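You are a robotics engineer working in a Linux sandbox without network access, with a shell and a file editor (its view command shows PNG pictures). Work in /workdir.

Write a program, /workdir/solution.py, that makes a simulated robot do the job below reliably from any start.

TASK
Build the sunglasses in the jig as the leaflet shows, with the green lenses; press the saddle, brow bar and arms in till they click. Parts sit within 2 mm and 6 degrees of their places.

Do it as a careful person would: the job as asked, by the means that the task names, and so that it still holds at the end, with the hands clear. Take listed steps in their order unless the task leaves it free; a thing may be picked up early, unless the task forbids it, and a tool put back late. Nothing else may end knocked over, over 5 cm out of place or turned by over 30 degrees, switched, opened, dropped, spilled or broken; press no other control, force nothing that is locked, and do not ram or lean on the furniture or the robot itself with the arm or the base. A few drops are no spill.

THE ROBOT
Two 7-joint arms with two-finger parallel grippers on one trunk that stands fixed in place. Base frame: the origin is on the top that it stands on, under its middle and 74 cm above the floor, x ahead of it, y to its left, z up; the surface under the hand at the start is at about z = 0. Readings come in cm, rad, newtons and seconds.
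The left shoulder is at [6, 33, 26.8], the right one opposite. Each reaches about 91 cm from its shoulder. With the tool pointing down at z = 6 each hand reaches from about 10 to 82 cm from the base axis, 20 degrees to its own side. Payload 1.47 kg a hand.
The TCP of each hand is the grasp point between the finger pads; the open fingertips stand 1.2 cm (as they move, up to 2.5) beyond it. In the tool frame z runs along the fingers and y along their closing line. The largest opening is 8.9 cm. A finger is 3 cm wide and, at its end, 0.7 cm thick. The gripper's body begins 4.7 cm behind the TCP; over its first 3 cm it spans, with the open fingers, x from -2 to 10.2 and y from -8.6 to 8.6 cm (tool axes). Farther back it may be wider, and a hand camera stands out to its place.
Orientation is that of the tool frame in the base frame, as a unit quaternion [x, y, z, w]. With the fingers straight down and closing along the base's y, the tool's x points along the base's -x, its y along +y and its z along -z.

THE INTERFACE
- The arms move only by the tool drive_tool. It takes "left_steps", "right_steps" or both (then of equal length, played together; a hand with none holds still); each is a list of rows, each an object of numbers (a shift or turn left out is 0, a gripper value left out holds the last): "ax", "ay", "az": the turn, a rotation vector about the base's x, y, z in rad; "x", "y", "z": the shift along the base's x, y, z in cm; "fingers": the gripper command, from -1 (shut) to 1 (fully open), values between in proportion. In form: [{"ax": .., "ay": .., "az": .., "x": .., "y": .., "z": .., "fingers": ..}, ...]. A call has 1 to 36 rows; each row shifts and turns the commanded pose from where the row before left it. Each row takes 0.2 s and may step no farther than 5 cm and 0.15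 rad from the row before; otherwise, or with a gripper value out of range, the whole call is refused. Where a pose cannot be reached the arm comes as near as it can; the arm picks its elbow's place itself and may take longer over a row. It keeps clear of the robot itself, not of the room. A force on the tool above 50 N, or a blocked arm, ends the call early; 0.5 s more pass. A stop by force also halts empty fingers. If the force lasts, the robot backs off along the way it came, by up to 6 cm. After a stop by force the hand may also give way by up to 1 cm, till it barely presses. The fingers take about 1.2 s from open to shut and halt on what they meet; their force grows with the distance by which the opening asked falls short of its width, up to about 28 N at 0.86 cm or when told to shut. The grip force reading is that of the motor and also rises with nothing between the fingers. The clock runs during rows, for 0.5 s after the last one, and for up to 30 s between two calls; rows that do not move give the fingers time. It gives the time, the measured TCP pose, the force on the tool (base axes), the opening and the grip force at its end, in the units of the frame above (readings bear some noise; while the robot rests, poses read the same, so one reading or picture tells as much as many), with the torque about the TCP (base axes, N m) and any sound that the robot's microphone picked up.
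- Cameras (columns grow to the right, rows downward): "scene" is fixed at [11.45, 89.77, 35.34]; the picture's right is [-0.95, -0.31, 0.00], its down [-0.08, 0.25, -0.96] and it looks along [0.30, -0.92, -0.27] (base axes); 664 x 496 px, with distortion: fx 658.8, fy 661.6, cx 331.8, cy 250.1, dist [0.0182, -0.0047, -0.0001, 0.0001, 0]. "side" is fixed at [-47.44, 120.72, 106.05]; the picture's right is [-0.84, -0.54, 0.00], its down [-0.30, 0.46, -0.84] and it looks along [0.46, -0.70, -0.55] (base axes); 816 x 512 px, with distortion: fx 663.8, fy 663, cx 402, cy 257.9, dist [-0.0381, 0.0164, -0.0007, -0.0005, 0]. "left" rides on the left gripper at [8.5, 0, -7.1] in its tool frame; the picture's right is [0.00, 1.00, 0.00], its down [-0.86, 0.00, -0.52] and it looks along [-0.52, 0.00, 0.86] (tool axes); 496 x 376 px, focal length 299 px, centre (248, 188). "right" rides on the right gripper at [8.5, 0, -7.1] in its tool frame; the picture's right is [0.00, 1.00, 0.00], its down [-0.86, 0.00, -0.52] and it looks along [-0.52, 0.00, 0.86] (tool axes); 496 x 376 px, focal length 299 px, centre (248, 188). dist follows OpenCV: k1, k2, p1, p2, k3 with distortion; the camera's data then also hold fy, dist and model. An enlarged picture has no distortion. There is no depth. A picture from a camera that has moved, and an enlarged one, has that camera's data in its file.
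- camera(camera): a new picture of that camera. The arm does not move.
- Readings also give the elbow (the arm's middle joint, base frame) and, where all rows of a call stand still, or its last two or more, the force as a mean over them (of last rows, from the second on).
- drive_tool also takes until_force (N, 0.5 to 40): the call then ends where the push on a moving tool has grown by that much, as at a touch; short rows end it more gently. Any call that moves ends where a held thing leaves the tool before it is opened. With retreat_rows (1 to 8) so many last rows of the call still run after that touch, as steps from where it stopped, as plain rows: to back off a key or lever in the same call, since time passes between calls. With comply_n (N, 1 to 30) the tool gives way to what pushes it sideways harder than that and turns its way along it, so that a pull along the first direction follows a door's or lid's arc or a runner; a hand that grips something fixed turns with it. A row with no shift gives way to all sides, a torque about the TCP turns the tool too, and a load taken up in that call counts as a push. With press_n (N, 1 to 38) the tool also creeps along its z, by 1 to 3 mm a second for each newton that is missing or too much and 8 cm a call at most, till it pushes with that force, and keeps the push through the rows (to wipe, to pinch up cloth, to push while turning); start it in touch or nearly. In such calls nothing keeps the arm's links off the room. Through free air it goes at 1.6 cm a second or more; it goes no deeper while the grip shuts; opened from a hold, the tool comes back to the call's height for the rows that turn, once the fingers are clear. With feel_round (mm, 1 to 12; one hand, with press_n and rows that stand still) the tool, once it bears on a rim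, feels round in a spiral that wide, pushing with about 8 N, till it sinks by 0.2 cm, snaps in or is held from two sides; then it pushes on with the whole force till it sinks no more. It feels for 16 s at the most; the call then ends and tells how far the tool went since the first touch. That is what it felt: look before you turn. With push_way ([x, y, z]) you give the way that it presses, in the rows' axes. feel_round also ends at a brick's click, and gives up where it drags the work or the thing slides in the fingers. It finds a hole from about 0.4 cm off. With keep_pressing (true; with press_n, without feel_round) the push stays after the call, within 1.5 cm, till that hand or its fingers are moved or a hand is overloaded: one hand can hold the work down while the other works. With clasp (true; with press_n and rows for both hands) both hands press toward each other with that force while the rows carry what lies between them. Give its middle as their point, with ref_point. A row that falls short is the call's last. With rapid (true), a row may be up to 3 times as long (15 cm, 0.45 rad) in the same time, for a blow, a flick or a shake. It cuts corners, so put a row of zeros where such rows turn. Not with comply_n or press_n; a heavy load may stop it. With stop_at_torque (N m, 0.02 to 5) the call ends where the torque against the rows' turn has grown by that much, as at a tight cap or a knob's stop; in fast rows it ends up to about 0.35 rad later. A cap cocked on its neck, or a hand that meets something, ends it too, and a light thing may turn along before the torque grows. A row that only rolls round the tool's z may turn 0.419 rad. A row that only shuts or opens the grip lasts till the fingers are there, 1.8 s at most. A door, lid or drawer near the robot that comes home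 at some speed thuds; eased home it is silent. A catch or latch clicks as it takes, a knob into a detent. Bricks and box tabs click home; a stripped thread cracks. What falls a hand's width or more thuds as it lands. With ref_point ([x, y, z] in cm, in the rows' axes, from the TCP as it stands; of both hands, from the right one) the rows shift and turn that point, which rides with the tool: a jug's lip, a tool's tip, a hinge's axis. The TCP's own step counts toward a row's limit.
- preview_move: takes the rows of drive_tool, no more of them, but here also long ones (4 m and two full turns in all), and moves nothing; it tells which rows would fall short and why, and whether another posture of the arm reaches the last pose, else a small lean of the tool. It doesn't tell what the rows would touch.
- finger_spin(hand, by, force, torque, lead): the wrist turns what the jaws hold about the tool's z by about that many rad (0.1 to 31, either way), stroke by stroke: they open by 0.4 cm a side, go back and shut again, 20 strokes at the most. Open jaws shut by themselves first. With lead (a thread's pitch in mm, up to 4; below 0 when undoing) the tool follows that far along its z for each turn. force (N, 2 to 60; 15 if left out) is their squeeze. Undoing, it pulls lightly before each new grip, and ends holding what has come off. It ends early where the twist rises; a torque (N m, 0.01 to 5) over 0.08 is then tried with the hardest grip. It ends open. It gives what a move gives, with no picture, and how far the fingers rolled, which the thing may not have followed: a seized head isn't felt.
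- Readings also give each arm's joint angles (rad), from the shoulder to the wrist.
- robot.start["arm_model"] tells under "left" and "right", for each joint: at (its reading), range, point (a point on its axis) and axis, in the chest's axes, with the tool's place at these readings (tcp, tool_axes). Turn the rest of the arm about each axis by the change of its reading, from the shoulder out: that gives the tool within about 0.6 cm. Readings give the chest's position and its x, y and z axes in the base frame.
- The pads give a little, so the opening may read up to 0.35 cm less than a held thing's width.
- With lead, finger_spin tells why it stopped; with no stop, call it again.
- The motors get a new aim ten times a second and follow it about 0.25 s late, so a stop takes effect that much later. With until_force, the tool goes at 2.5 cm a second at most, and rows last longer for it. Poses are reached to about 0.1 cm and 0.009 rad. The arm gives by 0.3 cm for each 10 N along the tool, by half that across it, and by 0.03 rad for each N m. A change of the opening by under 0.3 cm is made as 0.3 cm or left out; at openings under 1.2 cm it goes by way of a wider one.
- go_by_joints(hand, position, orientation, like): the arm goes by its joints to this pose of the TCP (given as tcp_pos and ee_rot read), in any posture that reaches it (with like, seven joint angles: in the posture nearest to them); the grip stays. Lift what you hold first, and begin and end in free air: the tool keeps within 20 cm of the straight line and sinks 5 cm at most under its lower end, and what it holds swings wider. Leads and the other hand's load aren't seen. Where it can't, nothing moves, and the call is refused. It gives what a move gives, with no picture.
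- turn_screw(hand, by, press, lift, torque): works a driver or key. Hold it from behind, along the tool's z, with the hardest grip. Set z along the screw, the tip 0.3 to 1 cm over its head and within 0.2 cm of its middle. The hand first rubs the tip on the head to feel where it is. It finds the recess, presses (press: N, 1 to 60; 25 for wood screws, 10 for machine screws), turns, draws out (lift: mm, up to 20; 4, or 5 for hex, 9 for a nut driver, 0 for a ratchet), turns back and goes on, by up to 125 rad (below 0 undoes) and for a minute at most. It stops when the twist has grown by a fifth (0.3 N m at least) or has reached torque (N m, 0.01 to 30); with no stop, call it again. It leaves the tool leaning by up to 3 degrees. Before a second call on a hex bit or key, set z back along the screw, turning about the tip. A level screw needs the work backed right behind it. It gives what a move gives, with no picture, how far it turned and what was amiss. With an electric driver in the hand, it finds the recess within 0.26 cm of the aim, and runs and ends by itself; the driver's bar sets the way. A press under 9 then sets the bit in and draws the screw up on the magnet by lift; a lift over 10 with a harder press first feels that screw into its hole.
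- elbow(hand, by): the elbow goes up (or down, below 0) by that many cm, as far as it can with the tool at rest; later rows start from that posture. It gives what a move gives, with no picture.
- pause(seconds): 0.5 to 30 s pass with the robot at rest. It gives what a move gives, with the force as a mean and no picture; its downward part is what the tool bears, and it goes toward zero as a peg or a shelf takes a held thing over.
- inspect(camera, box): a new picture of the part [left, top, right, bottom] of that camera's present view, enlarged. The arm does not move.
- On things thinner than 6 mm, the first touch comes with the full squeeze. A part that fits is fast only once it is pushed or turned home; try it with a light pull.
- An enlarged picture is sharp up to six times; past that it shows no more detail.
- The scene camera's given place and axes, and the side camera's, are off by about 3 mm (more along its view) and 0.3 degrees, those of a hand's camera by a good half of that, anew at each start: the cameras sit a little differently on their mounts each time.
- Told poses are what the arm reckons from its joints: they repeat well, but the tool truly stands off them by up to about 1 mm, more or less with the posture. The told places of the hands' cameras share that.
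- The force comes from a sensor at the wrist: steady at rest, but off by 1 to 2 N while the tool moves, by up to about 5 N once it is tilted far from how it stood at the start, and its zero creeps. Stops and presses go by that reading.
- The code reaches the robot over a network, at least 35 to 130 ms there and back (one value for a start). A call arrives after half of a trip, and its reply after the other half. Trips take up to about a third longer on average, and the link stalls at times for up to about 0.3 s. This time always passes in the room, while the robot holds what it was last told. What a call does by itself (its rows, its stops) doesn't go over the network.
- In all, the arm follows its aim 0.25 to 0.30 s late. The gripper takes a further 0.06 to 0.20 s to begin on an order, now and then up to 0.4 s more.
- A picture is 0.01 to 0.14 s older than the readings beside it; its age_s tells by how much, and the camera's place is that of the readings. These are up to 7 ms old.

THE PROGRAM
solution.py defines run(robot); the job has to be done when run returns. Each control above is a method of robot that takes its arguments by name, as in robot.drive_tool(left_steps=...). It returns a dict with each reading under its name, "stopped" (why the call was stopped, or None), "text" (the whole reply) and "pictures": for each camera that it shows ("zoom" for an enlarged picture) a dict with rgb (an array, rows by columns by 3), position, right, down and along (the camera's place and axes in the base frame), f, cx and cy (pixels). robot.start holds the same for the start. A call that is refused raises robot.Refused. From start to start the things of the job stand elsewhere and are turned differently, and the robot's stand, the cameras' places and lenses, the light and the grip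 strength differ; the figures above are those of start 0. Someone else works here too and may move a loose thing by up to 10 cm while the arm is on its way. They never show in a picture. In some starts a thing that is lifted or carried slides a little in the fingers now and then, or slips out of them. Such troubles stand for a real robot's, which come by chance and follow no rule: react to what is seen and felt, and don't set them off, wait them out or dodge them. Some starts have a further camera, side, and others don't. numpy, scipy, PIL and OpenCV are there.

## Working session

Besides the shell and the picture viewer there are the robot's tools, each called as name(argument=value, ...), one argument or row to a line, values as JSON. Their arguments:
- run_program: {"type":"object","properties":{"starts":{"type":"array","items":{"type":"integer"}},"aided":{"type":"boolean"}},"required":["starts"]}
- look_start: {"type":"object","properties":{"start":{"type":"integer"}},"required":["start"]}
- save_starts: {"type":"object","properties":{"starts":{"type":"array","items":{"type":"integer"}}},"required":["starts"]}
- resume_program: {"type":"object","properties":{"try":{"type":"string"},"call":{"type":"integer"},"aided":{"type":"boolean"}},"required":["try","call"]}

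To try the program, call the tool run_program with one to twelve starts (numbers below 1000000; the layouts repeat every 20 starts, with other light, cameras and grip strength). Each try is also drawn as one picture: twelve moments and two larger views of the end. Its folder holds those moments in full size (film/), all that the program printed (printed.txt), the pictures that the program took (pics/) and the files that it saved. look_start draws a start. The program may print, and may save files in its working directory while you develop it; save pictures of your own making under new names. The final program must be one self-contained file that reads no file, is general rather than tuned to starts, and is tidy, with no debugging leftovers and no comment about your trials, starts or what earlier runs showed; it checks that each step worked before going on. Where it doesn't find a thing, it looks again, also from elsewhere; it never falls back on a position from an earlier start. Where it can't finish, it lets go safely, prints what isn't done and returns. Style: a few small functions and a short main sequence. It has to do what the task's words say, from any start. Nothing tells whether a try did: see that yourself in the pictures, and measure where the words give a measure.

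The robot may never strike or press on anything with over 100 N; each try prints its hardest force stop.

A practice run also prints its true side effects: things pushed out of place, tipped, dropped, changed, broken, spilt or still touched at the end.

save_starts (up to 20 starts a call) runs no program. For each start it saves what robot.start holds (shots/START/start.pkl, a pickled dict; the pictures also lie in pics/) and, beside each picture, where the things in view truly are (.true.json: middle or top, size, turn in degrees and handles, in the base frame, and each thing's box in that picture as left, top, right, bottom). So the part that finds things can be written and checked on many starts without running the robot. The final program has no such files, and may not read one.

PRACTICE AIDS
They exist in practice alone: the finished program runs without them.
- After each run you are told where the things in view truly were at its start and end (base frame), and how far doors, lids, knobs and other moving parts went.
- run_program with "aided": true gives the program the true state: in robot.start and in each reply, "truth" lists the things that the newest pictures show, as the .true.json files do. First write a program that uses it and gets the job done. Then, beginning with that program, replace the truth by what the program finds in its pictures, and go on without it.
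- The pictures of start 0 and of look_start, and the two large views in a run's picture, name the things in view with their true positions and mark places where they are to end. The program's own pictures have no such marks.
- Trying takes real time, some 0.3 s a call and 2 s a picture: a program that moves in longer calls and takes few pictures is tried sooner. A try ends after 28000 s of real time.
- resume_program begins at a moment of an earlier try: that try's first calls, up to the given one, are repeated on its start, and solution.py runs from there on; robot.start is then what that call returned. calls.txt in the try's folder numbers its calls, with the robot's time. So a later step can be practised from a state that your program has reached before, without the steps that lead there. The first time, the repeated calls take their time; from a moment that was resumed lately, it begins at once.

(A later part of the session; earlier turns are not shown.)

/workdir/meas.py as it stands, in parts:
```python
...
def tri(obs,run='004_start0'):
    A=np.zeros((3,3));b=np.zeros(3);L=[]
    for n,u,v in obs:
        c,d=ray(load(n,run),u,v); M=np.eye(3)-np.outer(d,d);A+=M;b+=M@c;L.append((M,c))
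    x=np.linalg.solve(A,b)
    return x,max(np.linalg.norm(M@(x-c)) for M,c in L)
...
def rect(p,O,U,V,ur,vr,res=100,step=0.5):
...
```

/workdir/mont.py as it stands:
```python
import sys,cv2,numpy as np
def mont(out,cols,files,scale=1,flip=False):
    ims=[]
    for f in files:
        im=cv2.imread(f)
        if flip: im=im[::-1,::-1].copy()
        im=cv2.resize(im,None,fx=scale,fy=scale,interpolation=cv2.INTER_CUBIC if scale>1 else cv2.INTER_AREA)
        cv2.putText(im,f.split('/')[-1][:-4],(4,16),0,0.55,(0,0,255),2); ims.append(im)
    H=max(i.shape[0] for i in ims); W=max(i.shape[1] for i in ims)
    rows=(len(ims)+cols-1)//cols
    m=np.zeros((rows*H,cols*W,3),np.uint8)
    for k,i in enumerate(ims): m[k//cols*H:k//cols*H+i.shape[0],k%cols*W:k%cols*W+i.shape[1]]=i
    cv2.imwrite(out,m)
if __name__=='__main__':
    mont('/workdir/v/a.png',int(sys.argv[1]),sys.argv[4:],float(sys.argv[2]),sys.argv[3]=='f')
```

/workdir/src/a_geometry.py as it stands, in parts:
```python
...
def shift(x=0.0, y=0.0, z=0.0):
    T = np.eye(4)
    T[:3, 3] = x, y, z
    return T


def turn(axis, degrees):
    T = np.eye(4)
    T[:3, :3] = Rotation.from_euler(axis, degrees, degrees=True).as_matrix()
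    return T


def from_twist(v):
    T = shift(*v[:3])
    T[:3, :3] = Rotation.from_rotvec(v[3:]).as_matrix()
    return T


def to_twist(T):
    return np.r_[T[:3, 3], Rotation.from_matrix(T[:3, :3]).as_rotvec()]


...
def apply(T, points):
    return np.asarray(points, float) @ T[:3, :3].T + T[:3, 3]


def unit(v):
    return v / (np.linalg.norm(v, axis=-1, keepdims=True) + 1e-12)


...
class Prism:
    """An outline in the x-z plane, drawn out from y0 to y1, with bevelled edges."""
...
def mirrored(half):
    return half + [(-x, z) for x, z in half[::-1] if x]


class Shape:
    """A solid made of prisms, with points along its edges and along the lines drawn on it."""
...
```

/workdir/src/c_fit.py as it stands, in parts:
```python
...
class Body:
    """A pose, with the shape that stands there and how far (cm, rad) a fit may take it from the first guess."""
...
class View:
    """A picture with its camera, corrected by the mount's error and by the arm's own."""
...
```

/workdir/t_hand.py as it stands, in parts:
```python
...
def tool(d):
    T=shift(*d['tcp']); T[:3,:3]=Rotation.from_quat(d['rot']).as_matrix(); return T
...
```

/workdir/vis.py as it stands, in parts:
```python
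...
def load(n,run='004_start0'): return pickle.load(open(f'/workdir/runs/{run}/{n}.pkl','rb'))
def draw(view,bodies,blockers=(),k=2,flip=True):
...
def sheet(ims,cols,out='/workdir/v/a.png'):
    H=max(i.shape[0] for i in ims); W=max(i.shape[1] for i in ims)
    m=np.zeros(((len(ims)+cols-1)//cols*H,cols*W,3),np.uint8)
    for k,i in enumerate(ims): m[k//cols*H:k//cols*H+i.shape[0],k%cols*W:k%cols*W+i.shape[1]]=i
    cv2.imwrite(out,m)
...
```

View /workdir/v/a.png

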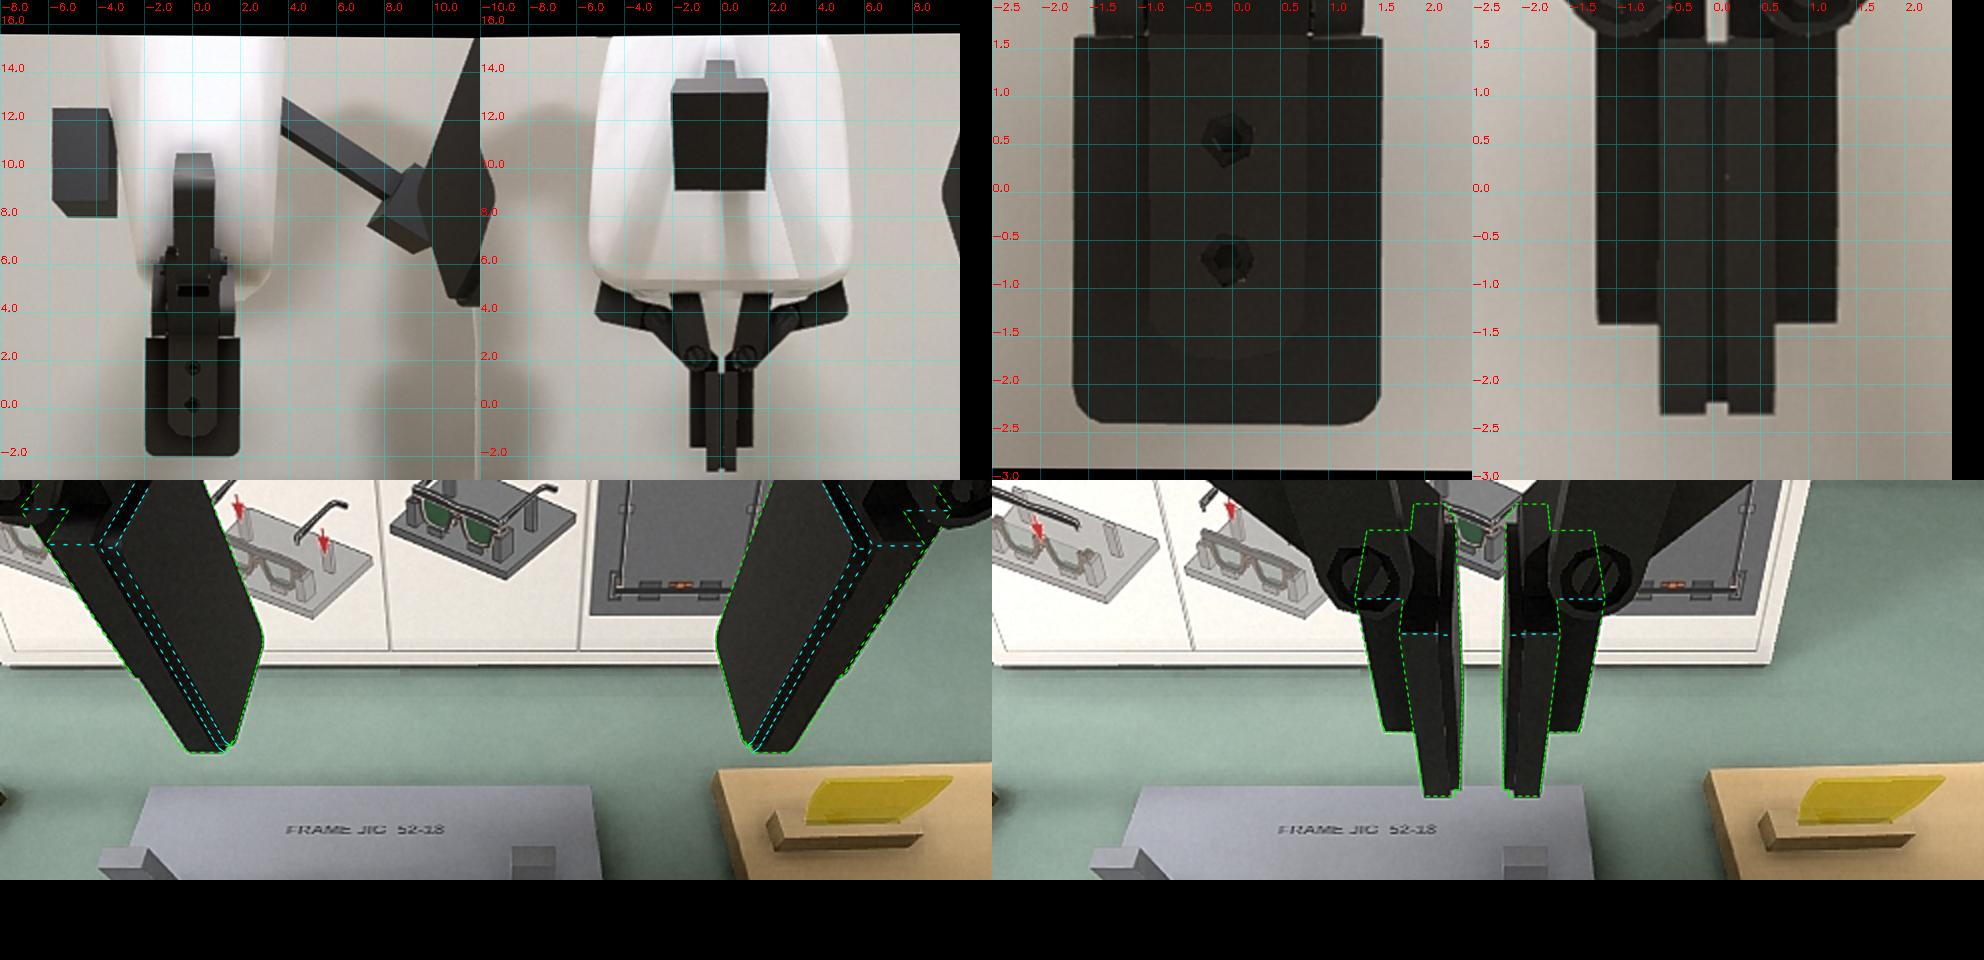

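```bash
cd /workdir; sed -n 28,42p runs/004_start0/calls.txt; cat > src/d_arm.py <<'E'


# ---------------------------------------------------------------- the arm's joints

class Chain:
    """The arm's kinematics, for many postures at once."""

    def __init__(self, model, chest):
        self.at, self.range = np.array(model["at"]), np.array(model["range"])
        self.points, self.axes = np.array(model["point"]) + chest, unit(np.array(model["axis"]))
        self.tool = shift(*(model["tcp"] + chest))
        self.tool[:3, :3] = Rotation.from_matrix(np.array(model["tool_axes"]).T).as_matrix()
        self.skew = np.cross(np.eye(3), self.axes[:, None])

    def forward(self, q):
        """Tool poses, and a point on each joint's axis with that axis."""
        q = np.atleast_2d(q) - self.at
        R, p = np.tile(np.eye(3), (len(q), 1, 1)), np.zeros((len(q), 3))
        points, axes = [], []
        for angle, point, axis, K in zip(q.T[..., None, None], self.points, self.axes, self.skew):
            points.append(R @ point + p)
            axes.append(R @ axis)
            R = R @ (np.eye(3) + np.sin(angle) * K + (1 - np.cos(angle)) * K @ K)
            p = points[-1] - R @ point
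        T = np.tile(np.eye(4), (len(q), 1, 1))
        T[:, :3, :3], T[:, :3, 3] = R, p
        return T @ self.tool, np.stack(points, 1), np.stack(axes, 1)

    def solve(self, goal, q, rounds=25):
        """The postures nearest to q that reach the goal, and which of them are good."""
        q = np.array(np.atleast_2d(q), float)
        for _ in range(rounds):
            T, points, axes = self.forward(q)
            error = np.c_[(goal[:3, 3] - T[:, :3, 3]) / 30,
                          Rotation.from_matrix(goal[:3, :3] @ T[:, :3, :3].transpose(0, 2, 1)).as_rotvec()]
            if np.abs(error).max() < 1e-3:
                break
            J = np.concatenate([np.cross(axes, T[:, None, :3, 3] - points) / 30, axes], 2)
            step = (J @ np.linalg.solve(J.transpose(0, 2, 1) @ J + 0.002 * np.eye(6), error[..., None]))[..., 0]
            q += step / np.maximum(1, np.abs(step).max(1, keepdims=True) / 0.6)
        q = (q - self.range.mean(1) + np.pi) % (2 * np.pi) + self.range.mean(1) - np.pi
        return q, (np.abs(error).max(1) < 3e-3) & (self.slack(q) > 0.08)

    def slack(self, q):
        return np.minimum(q - self.range[:, 0], self.range[:, 1] - q).min(1)

    def postures(self, goal):
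        """A spread of elbow-up postures that reach the goal."""
        wrist = goal[:3, 3] - 25 * goal[:3, 2] - self.points[0]
        heading = np.arctan2(wrist[1], wrist[0]) * self.axes[0, 2]
        seeds = np.array([[heading - swing, lean, swing, 2.2, roll, 1.0, 0]
                          for swing in (-1.2, -0.6, 0, 0.6, 1.2) for lean in (-0.7, 0.3) for roll in (-1.2, 0, 1.2)])
        T, _, axes = self.forward(seeds)
        seeds[:, 6] = np.arctan2((np.cross(T[:, :3, 0], goal[:3, 0]) * axes[:, 6]).sum(1), T[:, :3, 0] @ goal[:3, 0])
        q, good = self.solve(goal, seeds)
        return q[good]

    def spheres(self, q):
        """Balls round the links from the upper arm to the flange: centres and radii."""
        T, points, axes = self.forward(q)
        shoulder, upper, elbow, wrist, flange = (points[:, i] for i in (1, 2, 3, 4, 6))
        bend = wrist + axes[:, 4] * ((elbow - wrist) * axes[:, 4]).sum(1, keepdims=True)
        centres = [(shoulder + upper) / 2, upper, elbow, bend, 0.67 * bend + 0.33 * wrist, 0.33 * bend + 0.67 * wrist,
                   wrist, flange - 9 * T[:, :3, 2], flange - 3 * T[:, :3, 2], flange + 3 * T[:, :3, 2]]
        return T, np.stack(centres, 1), np.array([8, 6.5, 8, 7, 5.5, 5.5, 6.5, 6, 5, 5.5])
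E
cat > solution.py <<'E'
def run(robot):
    r=robot.start
    print(r['right_joint angles'],r['right_tcp_pos'],r['right_ee_rot'],r['right_elbow'],r['stopped'])
E
python - <<'E'
from vis import *
for s in range(20):
    p=pickle.load(open(f'shots/{s}/start.pkl','rb'))
    c=Chain(p['arm_model']['right'],np.array(p['chest position']))
    T,C,r=c.spheres(p['right_joint angles'])
    if s in (0,3,5,6,15): print(s,p['right_joint angles'],p['right_elbow'],(C[0,:,1]-r).min().round(1),np.round(T[0,:3,3]-p['right_tcp_pos'],2))
import time; t=time.time()
q=c.postures(shift(24,-20,6)@turn('z',-90)@turn('y',180)); print(time.time()-t,len(q)); T,C,r=c.spheres(q); print(np.c_[q,(C[:,:,1]-r).min(1)][::3])
E
```

```text
28 17.1 s inspect
29 17.3 s inspect
30 20.3 s drive_tool
31 22.8 s drive_tool
32 22.9 s inspect
33 23.0 s inspect
34 23.1 s inspect
35 25.4 s drive_tool
36 25.5 s inspect
37 25.6 s inspect
38 25.7 s inspect
39 29.0 s drive_tool
40 30.7 s drive_tool
41 30.8 s inspect
42 30.9 s inspect
0 [0.777, -0.271, -0.12, 2.087, -0.033, 1.323, -2.471] [4.39, -35.4, 56.41] -45.0 [-0.03 -0.01  0.09]
3 [0.848, -0.302, -0.195, 2.135, -0.059, 1.304, -2.464] [4.3, -36.49, 56.3] -46.0 [-0.01 -0.    0.08]
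5 [1.456, -0.291, -0.885, 2.059, -0.234, 1.279, -2.482] [9.51, -38.61, 55.81] -47.8 [ 0.03 -0.01  0.01]
6 [0.661, -0.194, 0.021, 1.929, 0.003, 1.405, -2.459] [5.59, -33.21, 56.61] -43.0 [ 0.04 -0.06  0.04]
15 [0.902, -0.333, -0.25, 2.14, -0.084, 1.326, -2.456] [4.1, -37.51, 56.21] -47.0 [-0.02  0.04 -0.01]
0.0053615570068359375 14
[[  1.436  -0.914  -1.094   3.022  -1.019   0.973  -0.263 -63.158]
 [  1.545  -1.1    -1.216   3.002  -1.154   1.153  -0.169 -66.403]
 [  1.187  -0.694  -0.79    3.06   -0.726   0.753  -0.468 -57.136]
 [  0.171  -0.644   0.647   3.073   0.597   0.7    -1.335 -42.499]
 [ -0.01   -0.739   0.882   3.05    0.811   0.8    -1.482 -40.9  ]]
```

resume_program(
  try="runs/004_start0",
  call=31,
)

```text
start 0: the program ran to its end; ended at 23 s after 0 calls; force stops 0; side effects: none; picture: runs/006_start0/film.png
truly, at the start (base frame, cm): frame front middle [29.3, 35.3, 3.1], turned -106.0 degrees; green lens middle [24.2, -20.4, 3.4], turned -88.0 degrees; green lens middle [35.8, -20.0, 3.4], turned -88.0 degrees; nose saddle middle [39.6, 21.0, 1.5], turned -125.0 degrees; brow bar middle [36.5, 33.2, 2.9], turned -106.0 degrees; temple arm middle [33.2, -30.3, 3.2], turned -88.0 degrees; temple arm middle [33.4, -36.5, 3.2], turned -88.0 degrees; yellow lens middle [41.6, -19.9, 3.4], turned -88.0 degrees; yellow lens middle [30.0, -20.2, 3.4], turned -88.0 degrees; frame jig middle [35.9, 0.5, 2.9], turned -90.0 degrees; left sunglasses parts board middle [36.0, 33.4, 2.1], turned -106.0 degrees; sunglasses leaflet middle [62.9, 0.5, 13.3], turned -90.0 degrees; right sunglasses parts board middle [33.3, -28.3, 2.1], turned -88.0 degrees
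truly, at the end (base frame, cm): frame front middle [29.3, 35.3, 3.1], turned -106.0 degrees; green lens middle [24.2, -20.4, 3.4], turned -88.0 degrees; green lens middle [35.8, -20.0, 3.4], turned -88.0 degrees; nose saddle middle [39.6, 21.0, 1.5], turned -125.0 degrees; brow bar middle [36.5, 33.2, 2.9], turned -106.0 degrees; temple arm middle [33.2, -30.3, 3.2], turned -88.0 degrees; temple arm middle [33.4, -36.5, 3.2], turned -88.0 degrees; right sunglasses parts board middle [33.3, -28.3, 2.1], turned -88.0 degrees; yellow lens middle [30.0, -20.2, 3.4], turned -88.0 degrees; yellow lens middle [41.6, -19.9, 3.4], turned -88.0 degrees; left sunglasses parts board middle [36.0, 33.4, 2.1], turned -106.0 degrees; frame jig middle [35.9, 0.5, 2.9], turned -90.0 degrees
[0.539, -0.777, -0.773, 2.669, -0.353, 1.147, -1.508] [33.75, -37.76, 18.15] [0.692, 0.715, 0.062, -0.075] [-7.5, -45.28, 50.28] stopped in row 5 (right hand): the arm was blocked (forearm on something outside); the commanded pose is now the measured one
```

resume_program(
  try="runs/004_start0",
  call=39,
)

```text
start 0: the program ran to its end; ended at 29 s after 0 calls; force stops 0; side effects: none; picture: runs/007_start0/film.png
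truly, at the start (base frame, cm): frame front middle [29.3, 35.3, 3.1], turned -106.0 degrees; green lens middle [24.2, -20.4, 3.4], turned -88.0 degrees; green lens middle [35.8, -20.0, 3.4], turned -88.0 degrees; nose saddle middle [39.6, 21.0, 1.5], turned -125.0 degrees; brow bar middle [36.5, 33.2, 2.9], turned -106.0 degrees; temple arm middle [33.2, -30.3, 3.2], turned -88.0 degrees; temple arm middle [33.4, -36.5, 3.2], turned -88.0 degrees; yellow lens middle [41.6, -19.9, 3.4], turned -88.0 degrees; yellow lens middle [30.0, -20.2, 3.4], turned -88.0 degrees; frame jig middle [35.9, 0.5, 2.9], turned -90.0 degrees; left sunglasses parts board middle [36.0, 33.4, 2.1], turned -106.0 degrees; sunglasses leaflet middle [62.9, 0.5, 13.3], turned -90.0 degrees; right sunglasses parts board middle [33.3, -28.3, 2.1], turned -88.0 degrees
truly, at the end (base frame, cm): frame front middle [29.3, 35.3, 3.1], turned -106.0 degrees; green lens middle [24.2, -20.4, 3.4], turned -88.0 degrees; green lens middle [35.8, -20.0, 3.4], turned -88.0 degrees; nose saddle middle [39.6, 21.0, 1.5], turned -125.0 degrees; brow bar middle [36.5, 33.2, 2.9], turned -106.0 degrees; temple arm middle [33.2, -30.3, 3.2], turned -88.0 degrees; temple arm middle [33.4, -36.5, 3.2], turned -88.0 degrees; yellow lens middle [30.0, -20.2, 3.4], turned -88.0 degrees; yellow lens middle [41.6, -19.9, 3.4], turned -88.0 degrees; right sunglasses parts board middle [33.3, -28.3, 2.1], turned -88.0 degrees; frame jig middle [35.9, 0.5, 2.9], turned -90.0 degrees; left sunglasses parts board middle [36.0, 33.4, 2.1], turned -106.0 degrees; sunglasses leaflet middle [62.9, 0.5, 13.3], turned -90.0 degrees
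[0.859, -0.763, -0.38, 2.726, -0.384, 1.175, -1.878] [31.12, -23.56, 19.59] [0.261, 0.964, -0.033, 0.032] [-3.4, -46.88, 51.38] stopped in row 10 (right hand): the arm was blocked (forearm on something outside); the commanded pose is now the measured one
```

```bash
cd /workdir; python - <<'E'
from vis import *
import meas
p=pickle.load(open(f'shots/0/start.pkl','rb'))
c=Chain(p['arm_model']['right'],np.array(p['chest position']))
T,C,r=c.spheres([[0.539, -0.777, -0.773, 2.669, -0.353, 1.147, -1.508],[0.859, -0.763, -0.38, 2.726, -0.384, 1.175, -1.878],[0.93, -0.716, -0.478, 2.37, -0.312, 1.436, -2.541]])
print(C[:,:,1]-r); print(C[:,3])
def t(n,o):
    x,e=meas.tri(o,'003_start0'); print(n,np.round(x,2),round(e,3)); return x
a=t('bt1',[('S0',165,226),('S1',668,162),('S2',1238,187)])
b=t('bt2',[('S0',231,267),('S1',731,195),('S2',1311,174)])
c=t('ft1',[('S0',153,255),('S1',654,244),('S2',1245,279)])
d=t('ft2',[('S0',212,298),('S1',717,278),('S2',1318,265)])
x=unit(b-a+d-c); y=unit(a+b-c-d); y=unit(y-x*(x@y)); z=np.cross(x,y); O=(a+b)/2
print(x,y,z,np.linalg.norm(b-a),np.linalg.norm(a-c))
v=View(load('S0','003_start0'),Body(None,np.eye(4)))
im=meas.rect(load('S0','003_start0'),O,x,z*np.sign(z[2]),(-1.6,1.6),(-3,.3),150,.25)
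cv2.imwrite('v/a.png',im)
E
```

```text
[[-46.273 -50.046 -53.322 -55.918 -52.53  -50.585 -49.697 -48.332 -46.183 -45.533]
 [-48.668 -54.836 -54.942 -53.693 -45.567 -38.741 -33.115 -27.59  -27.077 -28.065]
 [-48.71  -54.92  -55.047 -55.434 -47.606 -41.085 -35.756 -30.966 -29.977 -30.489]]
[[ -4.08  -48.918  56.312]
 [  0.237 -46.693  58.167]
 [  0.694 -48.434  59.287]]
bt1 [39.14 21.78  2.48] 0.157
bt2 [38.69 21.04  2.41] 0.173
ft1 [38.84 21.98  1.3 ] 0.141
ft2 [38.36 21.24  1.27] 0.154
[-0.533 -0.844 -0.054] [ 0.233 -0.208  0.95 ] [-0.813  0.494  0.307] 0.872158489850626 1.2255859344522466
```

View /workdir/v/a.png

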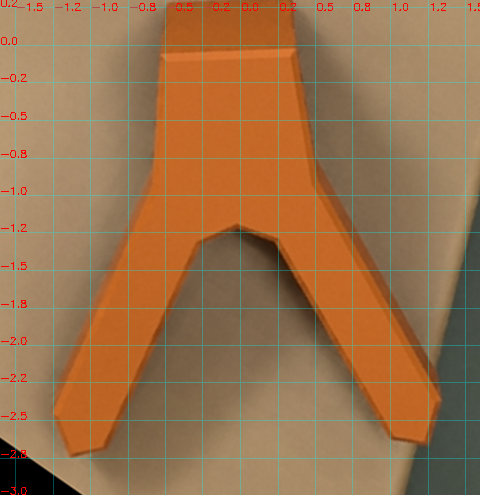

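```bash
cd /workdir; cat > src/b_parts.py <<'E'


# ---------------------------------------------------------------- the things of the job
# In the jig, a thing's x runs to the robot's right, its y away from the robot and its z up.

def socket(x0, x1, y0, y1, z):
    corners = [(x0, y0, z), (x1, y0, z), (x1, y1, z), (x0, y1, z)]
    return [(corners[i - 1], corners[i], (0, 0, 1)) for i in range(4)]


def jig_shape():
    prisms = [box(-10, 10, -8.5, 8.5, 0.2, 1.4, 0.1)]
    for s in 1, -1:
        prisms += [box(s * 6.6, s * 8.03, -7, -3.95, 1.4, 4.52), box(s * 7.34, s * 8.03, -7, -3.95, 4.52, 4.91),
                   box(s * 6.6, s * 7.34, -7, -6.39, 4.52, 4.91), box(s * 6.6, s * 7.34, -4.56, -3.95, 4.52, 4.91),
                   box(s * 2.2, s * 4.6, -7, -6.39, 1.4, 2.39), box(s * 2.2, s * 4.6, -5.61, -5, 1.4, 2.39),
                   box(s * 6.1, s * 7.6, 1.6, 2.4, 1.4, 5.8, 0.03)]
    return Shape(prisms, 0.3)


def front_shape():
    notch = [(0, 3.41), (0.49, 3.41), (0.49, 3.8)]
    opening = [(1.15, 3.8), (1.17, 3.2), (1.26, 2.55), (1.49, 1.91), (1.72, 1.32), (1.92, 1.0), (2.31, 0.79), (2.9, 0.64),
               (3.6, 0.61), (4.41, 0.67), (5.04, 0.93), (5.32, 1.29), (5.52, 1.99), (5.69, 2.7), (5.7, 3.8)]
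    groove = [(0.92, 3.8), (0.94, 3.17), (1.04, 2.49), (1.5, 1.2), (1.77, 0.82), (2.23, 0.57), (2.87, 0.41), (3.6, 0.38),
              (4.47, 0.45), (5.18, 0.75), (5.53, 1.19), (5.92, 2.67), (5.93, 3.8)]
    outside = [(7.3, 3.8), (7.3, 2.7), (6.42, 2.7), (6.27, 2.51), (5.87, 1.06), (5.67, 0.67), (5.29, 0.35), (4.6, 0.08),
               (3.6, 0), (2.5, 0.07), (1.84, 0.32), (1.39, 0.65), (1.09, 1.27), (0.66, 2.52), (0.52, 2.7), (0, 2.7)]
    face = mirrored(notch + opening + outside)
    prisms = [Prism(face, -0.345, -0.13, 0.03), Prism(face, 0.13, 0.345, 0.03), Prism(mirrored(notch + groove + outside), -0.13, 0.13)]
    lines = socket(-0.23, 0.23, -0.13, 0.13, 3.41)
    for s in 1, -1:
        prisms.append(box(s * 6.4, s * 7.3, 0.345, 1.4, 2.72, 3.79, 0.03))
        lines += socket(s * 6.57, s * 7.03, -0.13, 0.13, 3.8) + socket(s * 6.67, s * 7.03, 0.6, 1.15, 3.79)
    return Shape(prisms, 0.15, lines)


def lens_shape():
    outline = [(-2.47, 3.7), (-2.45, 2.8), (-2.35, 2.1), (-1.9, 0.83), (-1.63, 0.45), (-1.18, 0.2), (-0.54, 0.04), (0.18, 0),
               (1.04, 0.08), (1.74, 0.38), (2.08, 0.82), (2.47, 2.3), (2.48, 3.7)]
    return Shape([Prism(outline, -0.11, 0.11)], 0.12)


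def saddle_shape():
    body = [(0.45, 0.38), (0.53, -0.45), (1.3, -2.0), (1.2, -2.28), (0.97, -2.22), (0.27, -0.88), (0, -0.78)]
    return Shape([Prism(mirrored(body), 0.39, 0.85, 0.03), box(-0.45, 0.45, -0.35, 0.39, 0, 0.38, 0.03),
                  box(-0.2, 0.2, -0.11, 0.11, -0.5, 0)], 0.08)


def brow_shape():
    half = [(0, 0.82), (1.6, 1.01), (3.4, 1.16), (4.7, 1.16), (6.2, 1.1), (7.3, 0.99), (7.3, 0)]
    pegs = [box(s * 6.6, s * 7.0, -0.11, 0.11, -0.65, 0) for s in (1, -1)]
    return Shape([Prism(mirrored(half), -0.35, 0.35, 0.03)] + pegs, 0.12)


def temple_shape():
    """Its own x runs from the peg to the ear piece."""
    side = [(-0.45, 0), (2.48, 0), (4.99, 0.27), (8.9, 0.27), (10.38, -0.17), (12.69, -1.85), (13.25, -1.5), (13.12, -1.29),
            (10.86, 0.31), (9.07, 0.82), (-0.45, 0.97)]
    return Shape([Prism(side, -0.22, 0.22, 0.04), box(-0.25, 0.25, -0.155, 0.155, -0.62, 0)], 0.12)


def finger_reach(width):
    """How far the fingertips stand beyond the TCP at this opening."""
    return np.sqrt(5.47 ** 2 - (width / 2 - 0.935) ** 2) - 3.03


def finger_prisms(width):
    tip, prisms = finger_reach(width), []
    for s in 1, -1:
        for half, end, corner, inner, outer in (1.5, tip - 0.1, 0.3, 0, 0.1), (1.6, tip, 0.35, 0.1, 0.65), (0.85, tip - 0.8, 0.6, 0.65, 1.32):
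            rounded = [(half, tip - 3.9), (half, end - corner), (half - 0.3 * corner, end - 0.3 * corner), (half - corner, end)]
            prisms.append(Prism(mirrored(rounded), s * (width / 2 + inner), s * (width / 2 + outer)))
    return prisms


def palm_prisms(width):
    """The hand behind the fingers: knuckles and body, without the camera."""
    root, y = finger_reach(width) - 3.9, width / 2
    knuckles = [box(-1.45, 1.45, s * (y + 0.1), s * (y + 1.8), -5, root) for s in (1, -1)]
    links = [box(-0.8, 0.8, s * y, s * (5 + 0.8 * y), -10.5, root - 1.6) for s in (1, -1)]
    return knuckles + links + [Prism([(-2.1, -4.7), (2.6, -4.7), (3.8, -15), (-3.8, -15)], -5.3, 5.3), box(-6, -3.5, -1.7, 1.7, -12.5, -8)]


CAMERA_BOX = Prism([(3.5, -13), (11, -10.5), (11, -6.3), (7, -6.3), (3.5, -11.5)], -1.8, 1.8)
CAMERA = shift(8.53, -0.07, -7.07) @ turn("y", -31.23) @ turn("z", 90)
DOWN = turn("y", 180)
JIG, FRONT, LENS, SADDLE, BROW, TEMPLE = jig_shape(), front_shape(), lens_shape(), saddle_shape(), brow_shape(), temple_shape()
LENS.clear = True
E
cat > src/e_hand.py <<'E'


# ---------------------------------------------------------------- the hands

class Trouble(Exception):
    """A step did not work out."""


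class Hand:
    """One arm with its gripper and camera."""

    def __init__(self, cell, side):
        self.cell, self.side = cell, side
        self.chain = Chain(cell.now["arm_model"][side], np.array(cell.now["chest position"]))
        self.mount = Body(None, np.eye(4), [0.2] * 3 + [0.003] * 3)
        self.aim = self.T
        self.load = None

    @property
    def T(self):
        T = shift(*self.cell.now[self.side + "_tcp_pos"])
        T[:3, :3] = Rotation.from_quat(self.cell.now[self.side + "_ee_rot"]).as_matrix()
        return T

    @property
    def joints(self):
        return np.array(self.cell.now[self.side + "_joint angles"])

    @property
    def width(self):
        return self.cell.now[self.side + "_width"]

    @property
    def force(self):
        return np.array(self.cell.now[self.side + "_ft_force"])

    def drive(self, poses, width=None, **options):
        """One row to each pose; tells why the call stopped, if it did."""
        rows = []
        for T in poses:
            step = np.r_[T[:3, 3] - self.aim[:3, 3], to_twist(T @ inv(self.aim))[3:]]
            rows.append(dict(zip(("x", "y", "z", "ax", "ay", "az"), map(float, step))))
            if width is not None:
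                rows[-1]["fingers"] = float(np.clip(width / 4.435 - 1, -1, 1))
            self.aim = T
        stopped = self.cell.call("drive_tool", **{self.side + "_steps": rows}, **options)["stopped"]
        if stopped or "press_n" in options or "comply_n" in options:
            self.aim = self.T
        return stopped

    def move(self, goal, step=2.5, **options):
        """Go straight to the goal, that many cm a row."""
        way, swing = goal[:3, 3] - self.aim[:3, 3], to_twist(goal @ inv(self.aim))[3:]
        count = int(np.clip(np.ceil(max(np.linalg.norm(way) / step, np.linalg.norm(swing) / 0.12)), 1, 36))
        poses = [from_twist(np.r_[0, 0, 0, swing * k / count]) @ self.aim for k in range(1, count + 1)]
        for k, T in enumerate(poses, 1):
            T[:3, 3] = self.aim[:3, 3] + way * k / count
        return self.drive(poses, **options)

    def grip(self, width):
        self.drive([self.aim], width)

    def rest(self):
        """Stand still for a moment, for a steady force reading."""
        self.drive([self.aim] * 2)
        return self.force

    def jump(self, goal, q):
        quaternion = Rotation.from_matrix(goal[:3, :3]).as_quat()
        stopped = self.cell.call("go_by_joints", hand=self.side, position=goal[:3, 3].tolist(),
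                                 orientation=quaternion.tolist(), like=q.tolist())["stopped"]
        self.aim = self.T if stopped else goal
        return stopped

    def picture(self):
        return View(self.cell.robot.camera(camera=self.side)["pictures"][self.side], self.mount)

    def zoom(self, points, margin=0.6):
        """An enlarged picture that takes in the points."""
        camera = apply(inv(self.T @ CAMERA @ self.mount.T), points)
        uv = camera[:, :2] / camera[:, 2:] * 298.8 + [248, 188]
        half = np.ptp(uv, axis=0) / 2 + margin * 298.8 / camera[:, 2].min()
        half = np.array([248, 188]) * np.clip((half / [248, 188]).max(), 1 / 6, 1)
        middle = np.clip((uv.min(0) + uv.max(0)) / 2, half, [496, 376] - half)
        frame = [int(round(v)) for v in (*(middle - half), *(middle + half))]
        return View(self.cell.robot.inspect(camera=self.side, box=frame)["pictures"]["zoom"], self.mount)


def viewpoint(target, distance, heading, pitch, lift=0):
    """The tool pose whose camera sees the target along this heading and pitch, lift degrees off its axis, away from the fingers."""
    eye = apply(shift(*target) @ turn("z", heading) @ turn("y", pitch), [-distance, 0, 0])
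    return shift(*eye) @ turn("z", heading) @ turn("y", pitch - lift - 58.77) @ DOWN @ shift(*-CAMERA[:3, 3])
E
cat > xp.py <<'E'
# experiment base
import pickle,glob,re
for f in sorted(glob.glob('/workdir/src/[a-e]_*.py')): exec(compile(open(f).read(),f,'exec'))
from vis import draw,sheet
np.set_printoptions(precision=3,suppress=True,linewidth=170)
class X:
    def __init__(s,robot):
        s.robot=robot; s.now=dict(robot.start)
        s.now.setdefault('arm_model',pickle.load(open('/workdir/shots/0/start.pkl','rb'))['arm_model'])
        s.L,s.R=Hand(s,'left'),Hand(s,'right')
        s.R.mount.T=s.R.mount.guess=from_twist(np.array([-0.021,0.062,0.194,0.002,-0.003,0.001]))
        s.L.mount.T=s.L.mount.guess=from_twist(np.array([0.153,-0.179,-0.15,-0.002,0,0.002]))
    def call(s,name,**a):
        s.now=getattr(s.robot,name)(**a)
        extra=[l for l in s.now['text'].split('\n') if not re.match(r'(left|right|chest|time|hardest|stops so)',l)]
        if extra: print('   >>',' | '.join(extra)[:230])
        return s.now
    def go(s,h,T):
        q=h.chain.postures(T)
        _,C,r=h.chain.spheres(q)
        cost=np.maximum(0,-50-(C[:,:,1]-r).min(1))+np.abs(q[:,2])*.7+np.maximum(0,.3-h.chain.slack(q))*10+np.maximum(0,14-np.linalg.norm(C[:,:,:2],axis=2).min(1))
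        q=q[np.argmin(cost)]
        h.jump(T,q); e=np.abs(h.joints-q).max()
        if e>0.05: print('posture differs',q,h.joints)
    def keep(s,v,name,h=None):
        d=dict(rgb=v.rgb,f=v.f,cx=v.centre[0]+.5,cy=v.centre[1]+.5,position=v.told[:3,3],right=v.told[:3,0],down=v.told[:3,1],along=v.told[:3,2],TL=s.L.T,TR=s.R.T,wl=s.L.width,wr=s.R.width)
        pickle.dump(d,open(name+'.pkl','wb')); cv2.imwrite(name+'.png',v.rgb[...,::-1]); return v
def around(p,r): return np.array(p)+r*np.r_[np.eye(3),-np.eye(3)]
def grasp(x,z,w,lean=0,flip=False):
    "fingers closing along the part's y; tip middle at (x,0,z)"
    return shift(x,0,z)@turn('y',lean)@turn('z',180 if flip else 0)@DOWN@shift(0,0,-finger_reach(w))
JT=shift(35.92,.49,0)@turn('z',-90)
E
cat > solution.py <<'E'
import sys; sys.path.insert(0,'/workdir')
from xp import *
def run(robot):
    x=X(robot); L,R=x.L,x.R
    # lens
    G=shift(24.2,-20.4,1.5)@turn('z',-88)
    x.go(L,shift(38,28,28)@turn('z',90)@DOWN)
    g=G@grasp(0,2.4,.2)
    x.go(R,shift(z=7)@g); R.grip(2.0); x.keep(R.zoom(apply(G,LENS.points),1),'lens_own0')
    R.move(g); R.grip(0); print('lens width',R.width,R.rest(),x.now['right_grasp_force']); x.keep(R.zoom(apply(G,LENS.points),1),'lens_own1')
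    R.move(shift(z=5)@g,1); print(R.width,R.rest())
    S=shift(36,0,18)@turn('z',0)@DOWN
    x.go(R,S); c=(S@inv(g)@G@shift(z=1.9))[:3,3]
    for k,(hd,pt) in enumerate([(-90,5),(-130,20)]):
        x.go(L,viewpoint(c,20,hd+360,pt)); x.keep(L.zoom(around(c,2.6),.3),f'lens{k}')
    x.keep(R.zoom(around(c,2.6),.3),'lens_own2')
    x.go(L,shift(38,28,28)@turn('z',90)@DOWN)
    x.go(R,shift(z=5)@g); R.move(shift(z=.1)@g,.5,until_force=3); R.grip(2); R.move(shift(z=7)@g)
    x.go(R,shift(36,-22,28)@turn('z',-90)@DOWN)
    # saddle
    V=[]
    for hd,pt in ((0,85),(60,55),(150,55)):
        x.go(L,viewpoint([39.6,21,1.5],20,hd,pt,10)); V.append(x.keep(L.zoom(around([39.6,21,1.5],1.7)),f'sad{hd}'))
    T=np.eye(4); T[:3,:3]=Rotation.from_matrix(np.array([[-0.533,-0.844,-0.054],[0.233,-0.208,0.95],[-0.813,0.494,0.307]]).T).as_matrix(); T[:3,3]=[38.92,21.41,2.45]
    b=Body(SADDLE,T@shift(0,-.85,-.38),[.5]*3+[.3]*3); fit(V,[b],reaches=(.3,.2,.1,.05,.03)); print(b.T)
    sheet([draw(v,[b],k=1) for v in V],3,'sadfit.png')
    g=b.T@shift(0,.55,.15)@turn('x',-55)@turn('z',90)@DOWN@shift(0,0,-finger_reach(.9))
    print(g)
    x.go(L,shift(z=7)@g); L.grip(2.4); L.move(g,1,until_force=3); L.grip(0); print('saddle width',L.width,L.rest())
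    L.move(shift(z=7)@g,1)
    Sg=inv(g)@b.T
    P=shift(36,2,16)@turn('z',180)
    x.go(L,P@inv(Sg)); c=(P@shift(z=-.8))[:3,3]; x.keep(L.zoom(around(c,1.7),.3),'sad_own')
    for k,(hd,pt) in enumerate([(90,0),(45,5),(0,5)]):
        try:
            x.go(R,viewpoint(c,20,hd,pt)); x.keep(R.zoom(around(c,1.6),.3),f'sadh{k}')
        except Exception as e: print(k,e)
E
```

```text
(no output)
```

run_program(
  starts=[0],
)

```text
start 0: the program crashed; ended at 55 s after 35 calls; force stops 0; side effects: nose saddle is still touched; picture: runs/008_start0/film.png
truly, at the start (base frame, cm): frame front middle [29.3, 35.3, 3.1], turned -106.0 degrees; green lens middle [24.2, -20.4, 3.4], turned -88.0 degrees; green lens middle [35.8, -20.0, 3.4], turned -88.0 degrees; nose saddle middle [39.6, 21.0, 1.5], turned -125.0 degrees; brow bar middle [36.5, 33.2, 2.9], turned -106.0 degrees; temple arm middle [33.2, -30.3, 3.2], turned -88.0 degrees; temple arm middle [33.4, -36.5, 3.2], turned -88.0 degrees; yellow lens middle [41.6, -19.9, 3.4], turned -88.0 degrees; yellow lens middle [30.0, -20.2, 3.4], turned -88.0 degrees; frame jig middle [35.9, 0.5, 2.9], turned -90.0 degrees; left sunglasses parts board middle [36.0, 33.4, 2.1], turned -106.0 degrees; sunglasses leaflet middle [62.9, 0.5, 13.3], turned -90.0 degrees; right sunglasses parts board middle [33.3, -28.3, 2.1], turned -88.0 degrees
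truly, at the end (base frame, cm): frame front middle [29.3, 35.3, 3.1], turned -106.0 degrees; green lens middle [24.2, -20.3, 3.4], turned -88.0 degrees; green lens middle [35.8, -20.0, 3.4], turned -88.0 degrees; nose saddle middle [39.7, 21.0, 8.5], turned -125.0 degrees; brow bar middle [36.5, 33.2, 2.9], turned -106.0 degrees; temple arm middle [33.2, -30.3, 3.2], turned -88.0 degrees; temple arm middle [33.3, -36.5, 3.2], turned -88.0 degrees; left sunglasses parts board middle [36.0, 33.4, 2.1], turned -106.0 degrees; frame jig middle [35.9, 0.5, 2.9], turned -90.0 degrees; yellow lens middle [41.6, -19.9, 3.4], turned -88.0 degrees; yellow lens middle [30.0, -20.2, 3.4], turned -88.0 degrees; right sunglasses parts board middle [33.2, -28.3, 2.1], turned -88.0 degrees; sunglasses leaflet middle [62.9, 0.5, 13.3], turned -90.0 degrees
posture differs [-0.295 -1.247  0.906  2.92   0.861  1.388 -1.724] [-0.241 -1.185  0.864  2.927  0.81   1.33  -1.676]
lens width 0.2 [-0.3  0.8 -0.1] 24.3
0.2 [-0.5  0.3 -0.2]
posture differs [ 0.832 -0.022  0.001  2.211 -0.     0.952 -2.309] [ 0.74  -0.019  0.094  2.21  -0.002  0.953 -2.304]
posture differs [ 0.417  0.074 -0.068  2.063  0.656  1.332  0.953] [0.278 0.075 0.077 2.065 0.648 1.328 0.96 ]
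posture differs [-0.285 -1.22   0.978  2.953  0.93   1.329 -1.73 ] [-0.236 -1.154  0.935  2.958  0.88   1.267 -1.686]
[[-0.567  0.261 -0.781 38.872]
 [-0.824 -0.178  0.538 21.572]
 [ 0.001  0.949  0.316  1.578]
 [ 0.     0.     0.     1.   ]]
[[-0.789  0.567  0.235 38.33 ]
 [ 0.543  0.824 -0.163 21.948]
 [-0.285 -0.001 -0.958  4.465]
 [ 0.     0.     0.     1.   ]]
saddle width 1.0 [ 0.  -0.3  0. ]
Traceback (most recent call last):
  File "solution.py", line 33, in run
    x.go(L,P@inv(Sg)); c=(P@shift(z=-.8))[:3,3]; x.keep(L.zoom(around(c,1.7),.3),'sad_own')
    ~~~~^^^^^^^^^^^^^
  File "/workdir/xp.py", line 23, in go
    h.jump(T,q); e=np.abs(h.joints-q).max()
    ~~~~~~^^^^^
  File "/workdir/src/e_hand.py", line 70, in jump
    stopped = self.cell.call("go_by_joints", hand=self.side, position=goal[:3, 3].tolist(),
              ~~~~~~~~~~~~~~^^^^^^^^^^^^^^^^^^^^^^^^^^^^^^^^^^^^^^^^^^^^^^^^^^^^^^^^^^^^^^^
  File "/workdir/xp.py", line 14, in call
    s.now=getattr(s.robot,name)(**a)
          ~~~~~~~~~~~~~~~~~~~~~^^^^^
Refused: it found no way there; nothing moved
```

```bash
cd /workdir; cat > solution.py <<'E'
import sys; sys.path.insert(0,'/workdir')
from xp import *
def run(robot):
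    x=X(robot); L,R=x.L,x.R
    Sg=inv(shift(0,.55,.15)@turn('x',-55)@turn('z',90)@DOWN@shift(0,0,-finger_reach(.9)))
    P=shift(36,4,16)
    x.go(L,P@inv(Sg)); c=(P@shift(z=-.8))[:3,3]; x.keep(L.zoom(around(c,1.7),.3),'sad_own')
    for k,(hd,pt) in enumerate([(90,10),(45,5),(0,5)]):
        if k==0: continue
        try:
            x.go(R,viewpoint(c,20,hd,pt)); x.keep(R.zoom(around(c,1.6),.3),f'sadh{k}')
        except Exception as e: print(k,e)
E
```

```text
(no output)
```

resume_program(
  try="runs/008_start0",
  call=34,
)

```text
start 0: the program crashed; ended at 55 s after 1 calls; force stops 0; side effects: nose saddle is still touched; picture: runs/009_start0/film.png
truly, at the start (base frame, cm): frame front middle [29.3, 35.3, 3.1], turned -106.0 degrees; green lens middle [24.2, -20.4, 3.4], turned -88.0 degrees; green lens middle [35.8, -20.0, 3.4], turned -88.0 degrees; nose saddle middle [39.6, 21.0, 1.5], turned -125.0 degrees; brow bar middle [36.5, 33.2, 2.9], turned -106.0 degrees; temple arm middle [33.2, -30.3, 3.2], turned -88.0 degrees; temple arm middle [33.4, -36.5, 3.2], turned -88.0 degrees; yellow lens middle [41.6, -19.9, 3.4], turned -88.0 degrees; yellow lens middle [30.0, -20.2, 3.4], turned -88.0 degrees; frame jig middle [35.9, 0.5, 2.9], turned -90.0 degrees; left sunglasses parts board middle [36.0, 33.4, 2.1], turned -106.0 degrees; sunglasses leaflet middle [62.9, 0.5, 13.3], turned -90.0 degrees; right sunglasses parts board middle [33.3, -28.3, 2.1], turned -88.0 degrees
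truly, at the end (base frame, cm): frame front middle [29.3, 35.3, 3.1], turned -106.0 degrees; green lens middle [24.2, -20.3, 3.4], turned -88.0 degrees; green lens middle [35.8, -20.0, 3.4], turned -88.0 degrees; nose saddle middle [39.7, 21.0, 8.5], turned -125.0 degrees; brow bar middle [36.5, 33.2, 2.9], turned -106.0 degrees; temple arm middle [33.2, -30.3, 3.2], turned -88.0 degrees; temple arm middle [33.3, -36.5, 3.2], turned -88.0 degrees; left sunglasses parts board middle [36.0, 33.4, 2.1], turned -106.0 degrees; frame jig middle [35.9, 0.5, 2.9], turned -90.0 degrees; yellow lens middle [41.6, -19.9, 3.4], turned -88.0 degrees; yellow lens middle [30.0, -20.2, 3.4], turned -88.0 degrees; right sunglasses parts board middle [33.2, -28.3, 2.1], turned -88.0 degrees; sunglasses leaflet middle [62.9, 0.5, 13.3], turned -90.0 degrees
Traceback (most recent call last):
  File "solution.py", line 7, in run
    x.go(L,P@inv(Sg)); c=(P@shift(z=-.8))[:3,3]; x.keep(L.zoom(around(c,1.7),.3),'sad_own')
    ~~~~^^^^^^^^^^^^^
  File "/workdir/xp.py", line 23, in go
    h.jump(T,q); e=np.abs(h.joints-q).max()
    ~~~~~~^^^^^
  File "/workdir/src/e_hand.py", line 70, in jump
    stopped = self.cell.call("go_by_joints", hand=self.side, position=goal[:3, 3].tolist(),
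              ~~~~~~~~~~~~~~^^^^^^^^^^^^^^^^^^^^^^^^^^^^^^^^^^^^^^^^^^^^^^^^^^^^^^^^^^^^^^^
  File "/workdir/xp.py", line 14, in call
    s.now=getattr(s.robot,name)(**a)
          ~~~~~~~~~~~~~~~~~~~~~^^^^^
Refused: it found no way there; nothing moved
```

```bash
cd /workdir; python - <<'E'
from xp import *
p=pickle.load(open(f'shots/0/start.pkl','rb'))
c=Chain(p['arm_model']['left'],np.array(p['chest position']))
g=np.array([[-0.789,0.567,0.235,38.33],[0.543,0.824,-0.163,21.948],[-0.285,-0.001,-0.958,11.465],[0,0,0,1]])
print(c.postures(g)[::3])
Sg=inv(shift(0,.55,.15)@turn('x',-55)@turn('z',90)@DOWN@shift(0,0,-finger_reach(.9)))
for P in (shift(36,4,16),shift(29.9,.5,9)@turn('z',-90)):
    print(P@inv(Sg)); print(c.postures(P@inv(Sg))[::2])
E
python mont.py 4 1 f runs/008_start0/{lens_own1,lens_own2,lens0,lens1}.png; python - <<'E'
import cv2,numpy as np
a=cv2.imread('/workdir/v/a.png'); b=cv2.imread('/workdir/runs/008_start0/sadfit.png'); m=np.zeros((752,1984,3),np.uint8); m[:376]=a; m[376:,:1488]=b; cv2.imwrite('/workdir/v/a.png',m)
E
```

```text
[[ 1.33  -0.861 -1.195  2.805 -1.121  0.753 -2.69 ]
 [ 1.038 -0.56  -0.899  2.858 -0.712  0.479 -2.971]
 [ 0.423 -0.406 -0.134  2.899  0.098  0.371  2.745]
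 [ 0.034 -0.414  0.336  2.878  0.513  0.421  2.455]
 [ 0.177 -0.403  0.168  2.888  0.373  0.395  2.554]
 [-0.493 -0.576  0.902  2.825  0.976  0.621  2.13 ]
 [-0.34  -0.5    0.747  2.843  0.844  0.538  2.222]
 [-0.731 -0.798  1.115  2.795  1.196  0.847  1.987]
 [-0.812 -0.926  1.173  2.784  1.278  0.973  1.942]]
[[-0.    -1.     0.    36.   ]
 [-0.574  0.    -0.819  6.531]
 [ 0.819 -0.    -0.574 17.537]
 [ 0.     0.     0.     1.   ]]
[[ 1.708 -1.333 -1.584  2.744 -0.971  0.458 -0.631]
 [ 1.22  -0.399 -0.814  2.715  1.18   0.632 -2.152]
 [ 1.611 -0.807 -1.235  2.8    0.48   0.291 -1.666]
 [ 1.703 -1.262 -1.571  2.758 -0.868  0.404 -0.703]
 [ 0.922 -0.311 -0.536  2.703  1.276  0.751 -2.204]
 [ 0.953 -0.317 -0.566  2.704  1.268  0.741 -2.201]
 [ 1.5   -0.606 -1.076  2.751  0.92   0.43  -1.98 ]
 [ 2.088 -0.775 -1.776  2.299 -2.728 -0.487  1.373]
 [ 0.273 -0.263  0.079  2.692  1.379  0.92  -2.25 ]
 [ 1.217 -0.398 -0.811  2.715  1.182  0.634 -2.152]
 [-0.102  0.252  0.181  2.447 -1.829 -0.957  0.551]
 [-0.398 -0.348  0.708  2.685  1.475  1.118 -2.278]
 [-0.515 -0.388  0.814  2.684  1.499  1.172 -2.282]
 [-1.694  0.549  2.117  2.74   1.004  0.48  -2.038]]
[[-0.574 -0.    -0.819 32.431]
 [ 0.     1.    -0.     0.5  ]
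 [ 0.819 -0.    -0.574 10.537]
 [ 0.     0.     0.     1.   ]]
[[ 2.92  -0.989 -2.07   1.718 -0.121  1.564 -2.185]
 [ 1.16   0.763 -0.722  1.651  0.786  1.9   -2.949]
 [ 2.974 -0.914 -2.157  1.72  -0.044  1.557 -2.253]
 [ 0.959  0.671 -0.447  1.67   0.663  1.799 -2.853]
 [ 0.189  0.679  0.506  1.711  0.267  1.595 -2.521]
 [ 0.569  0.617  0.04   1.694  0.47   1.676 -2.694]
 [ 0.602  0.617 -0.     1.692  0.485  1.684 -2.707]
 [ 0.108  0.71   0.607  1.714  0.213  1.581 -2.476]
 [ 0.176  0.683  0.522  1.712  0.258  1.592 -2.514]
 [-0.088  0.833  0.868  1.72   0.048  1.558 -2.332]
 [-0.056  0.807  0.823  1.719  0.08   1.56  -2.36 ]]
```

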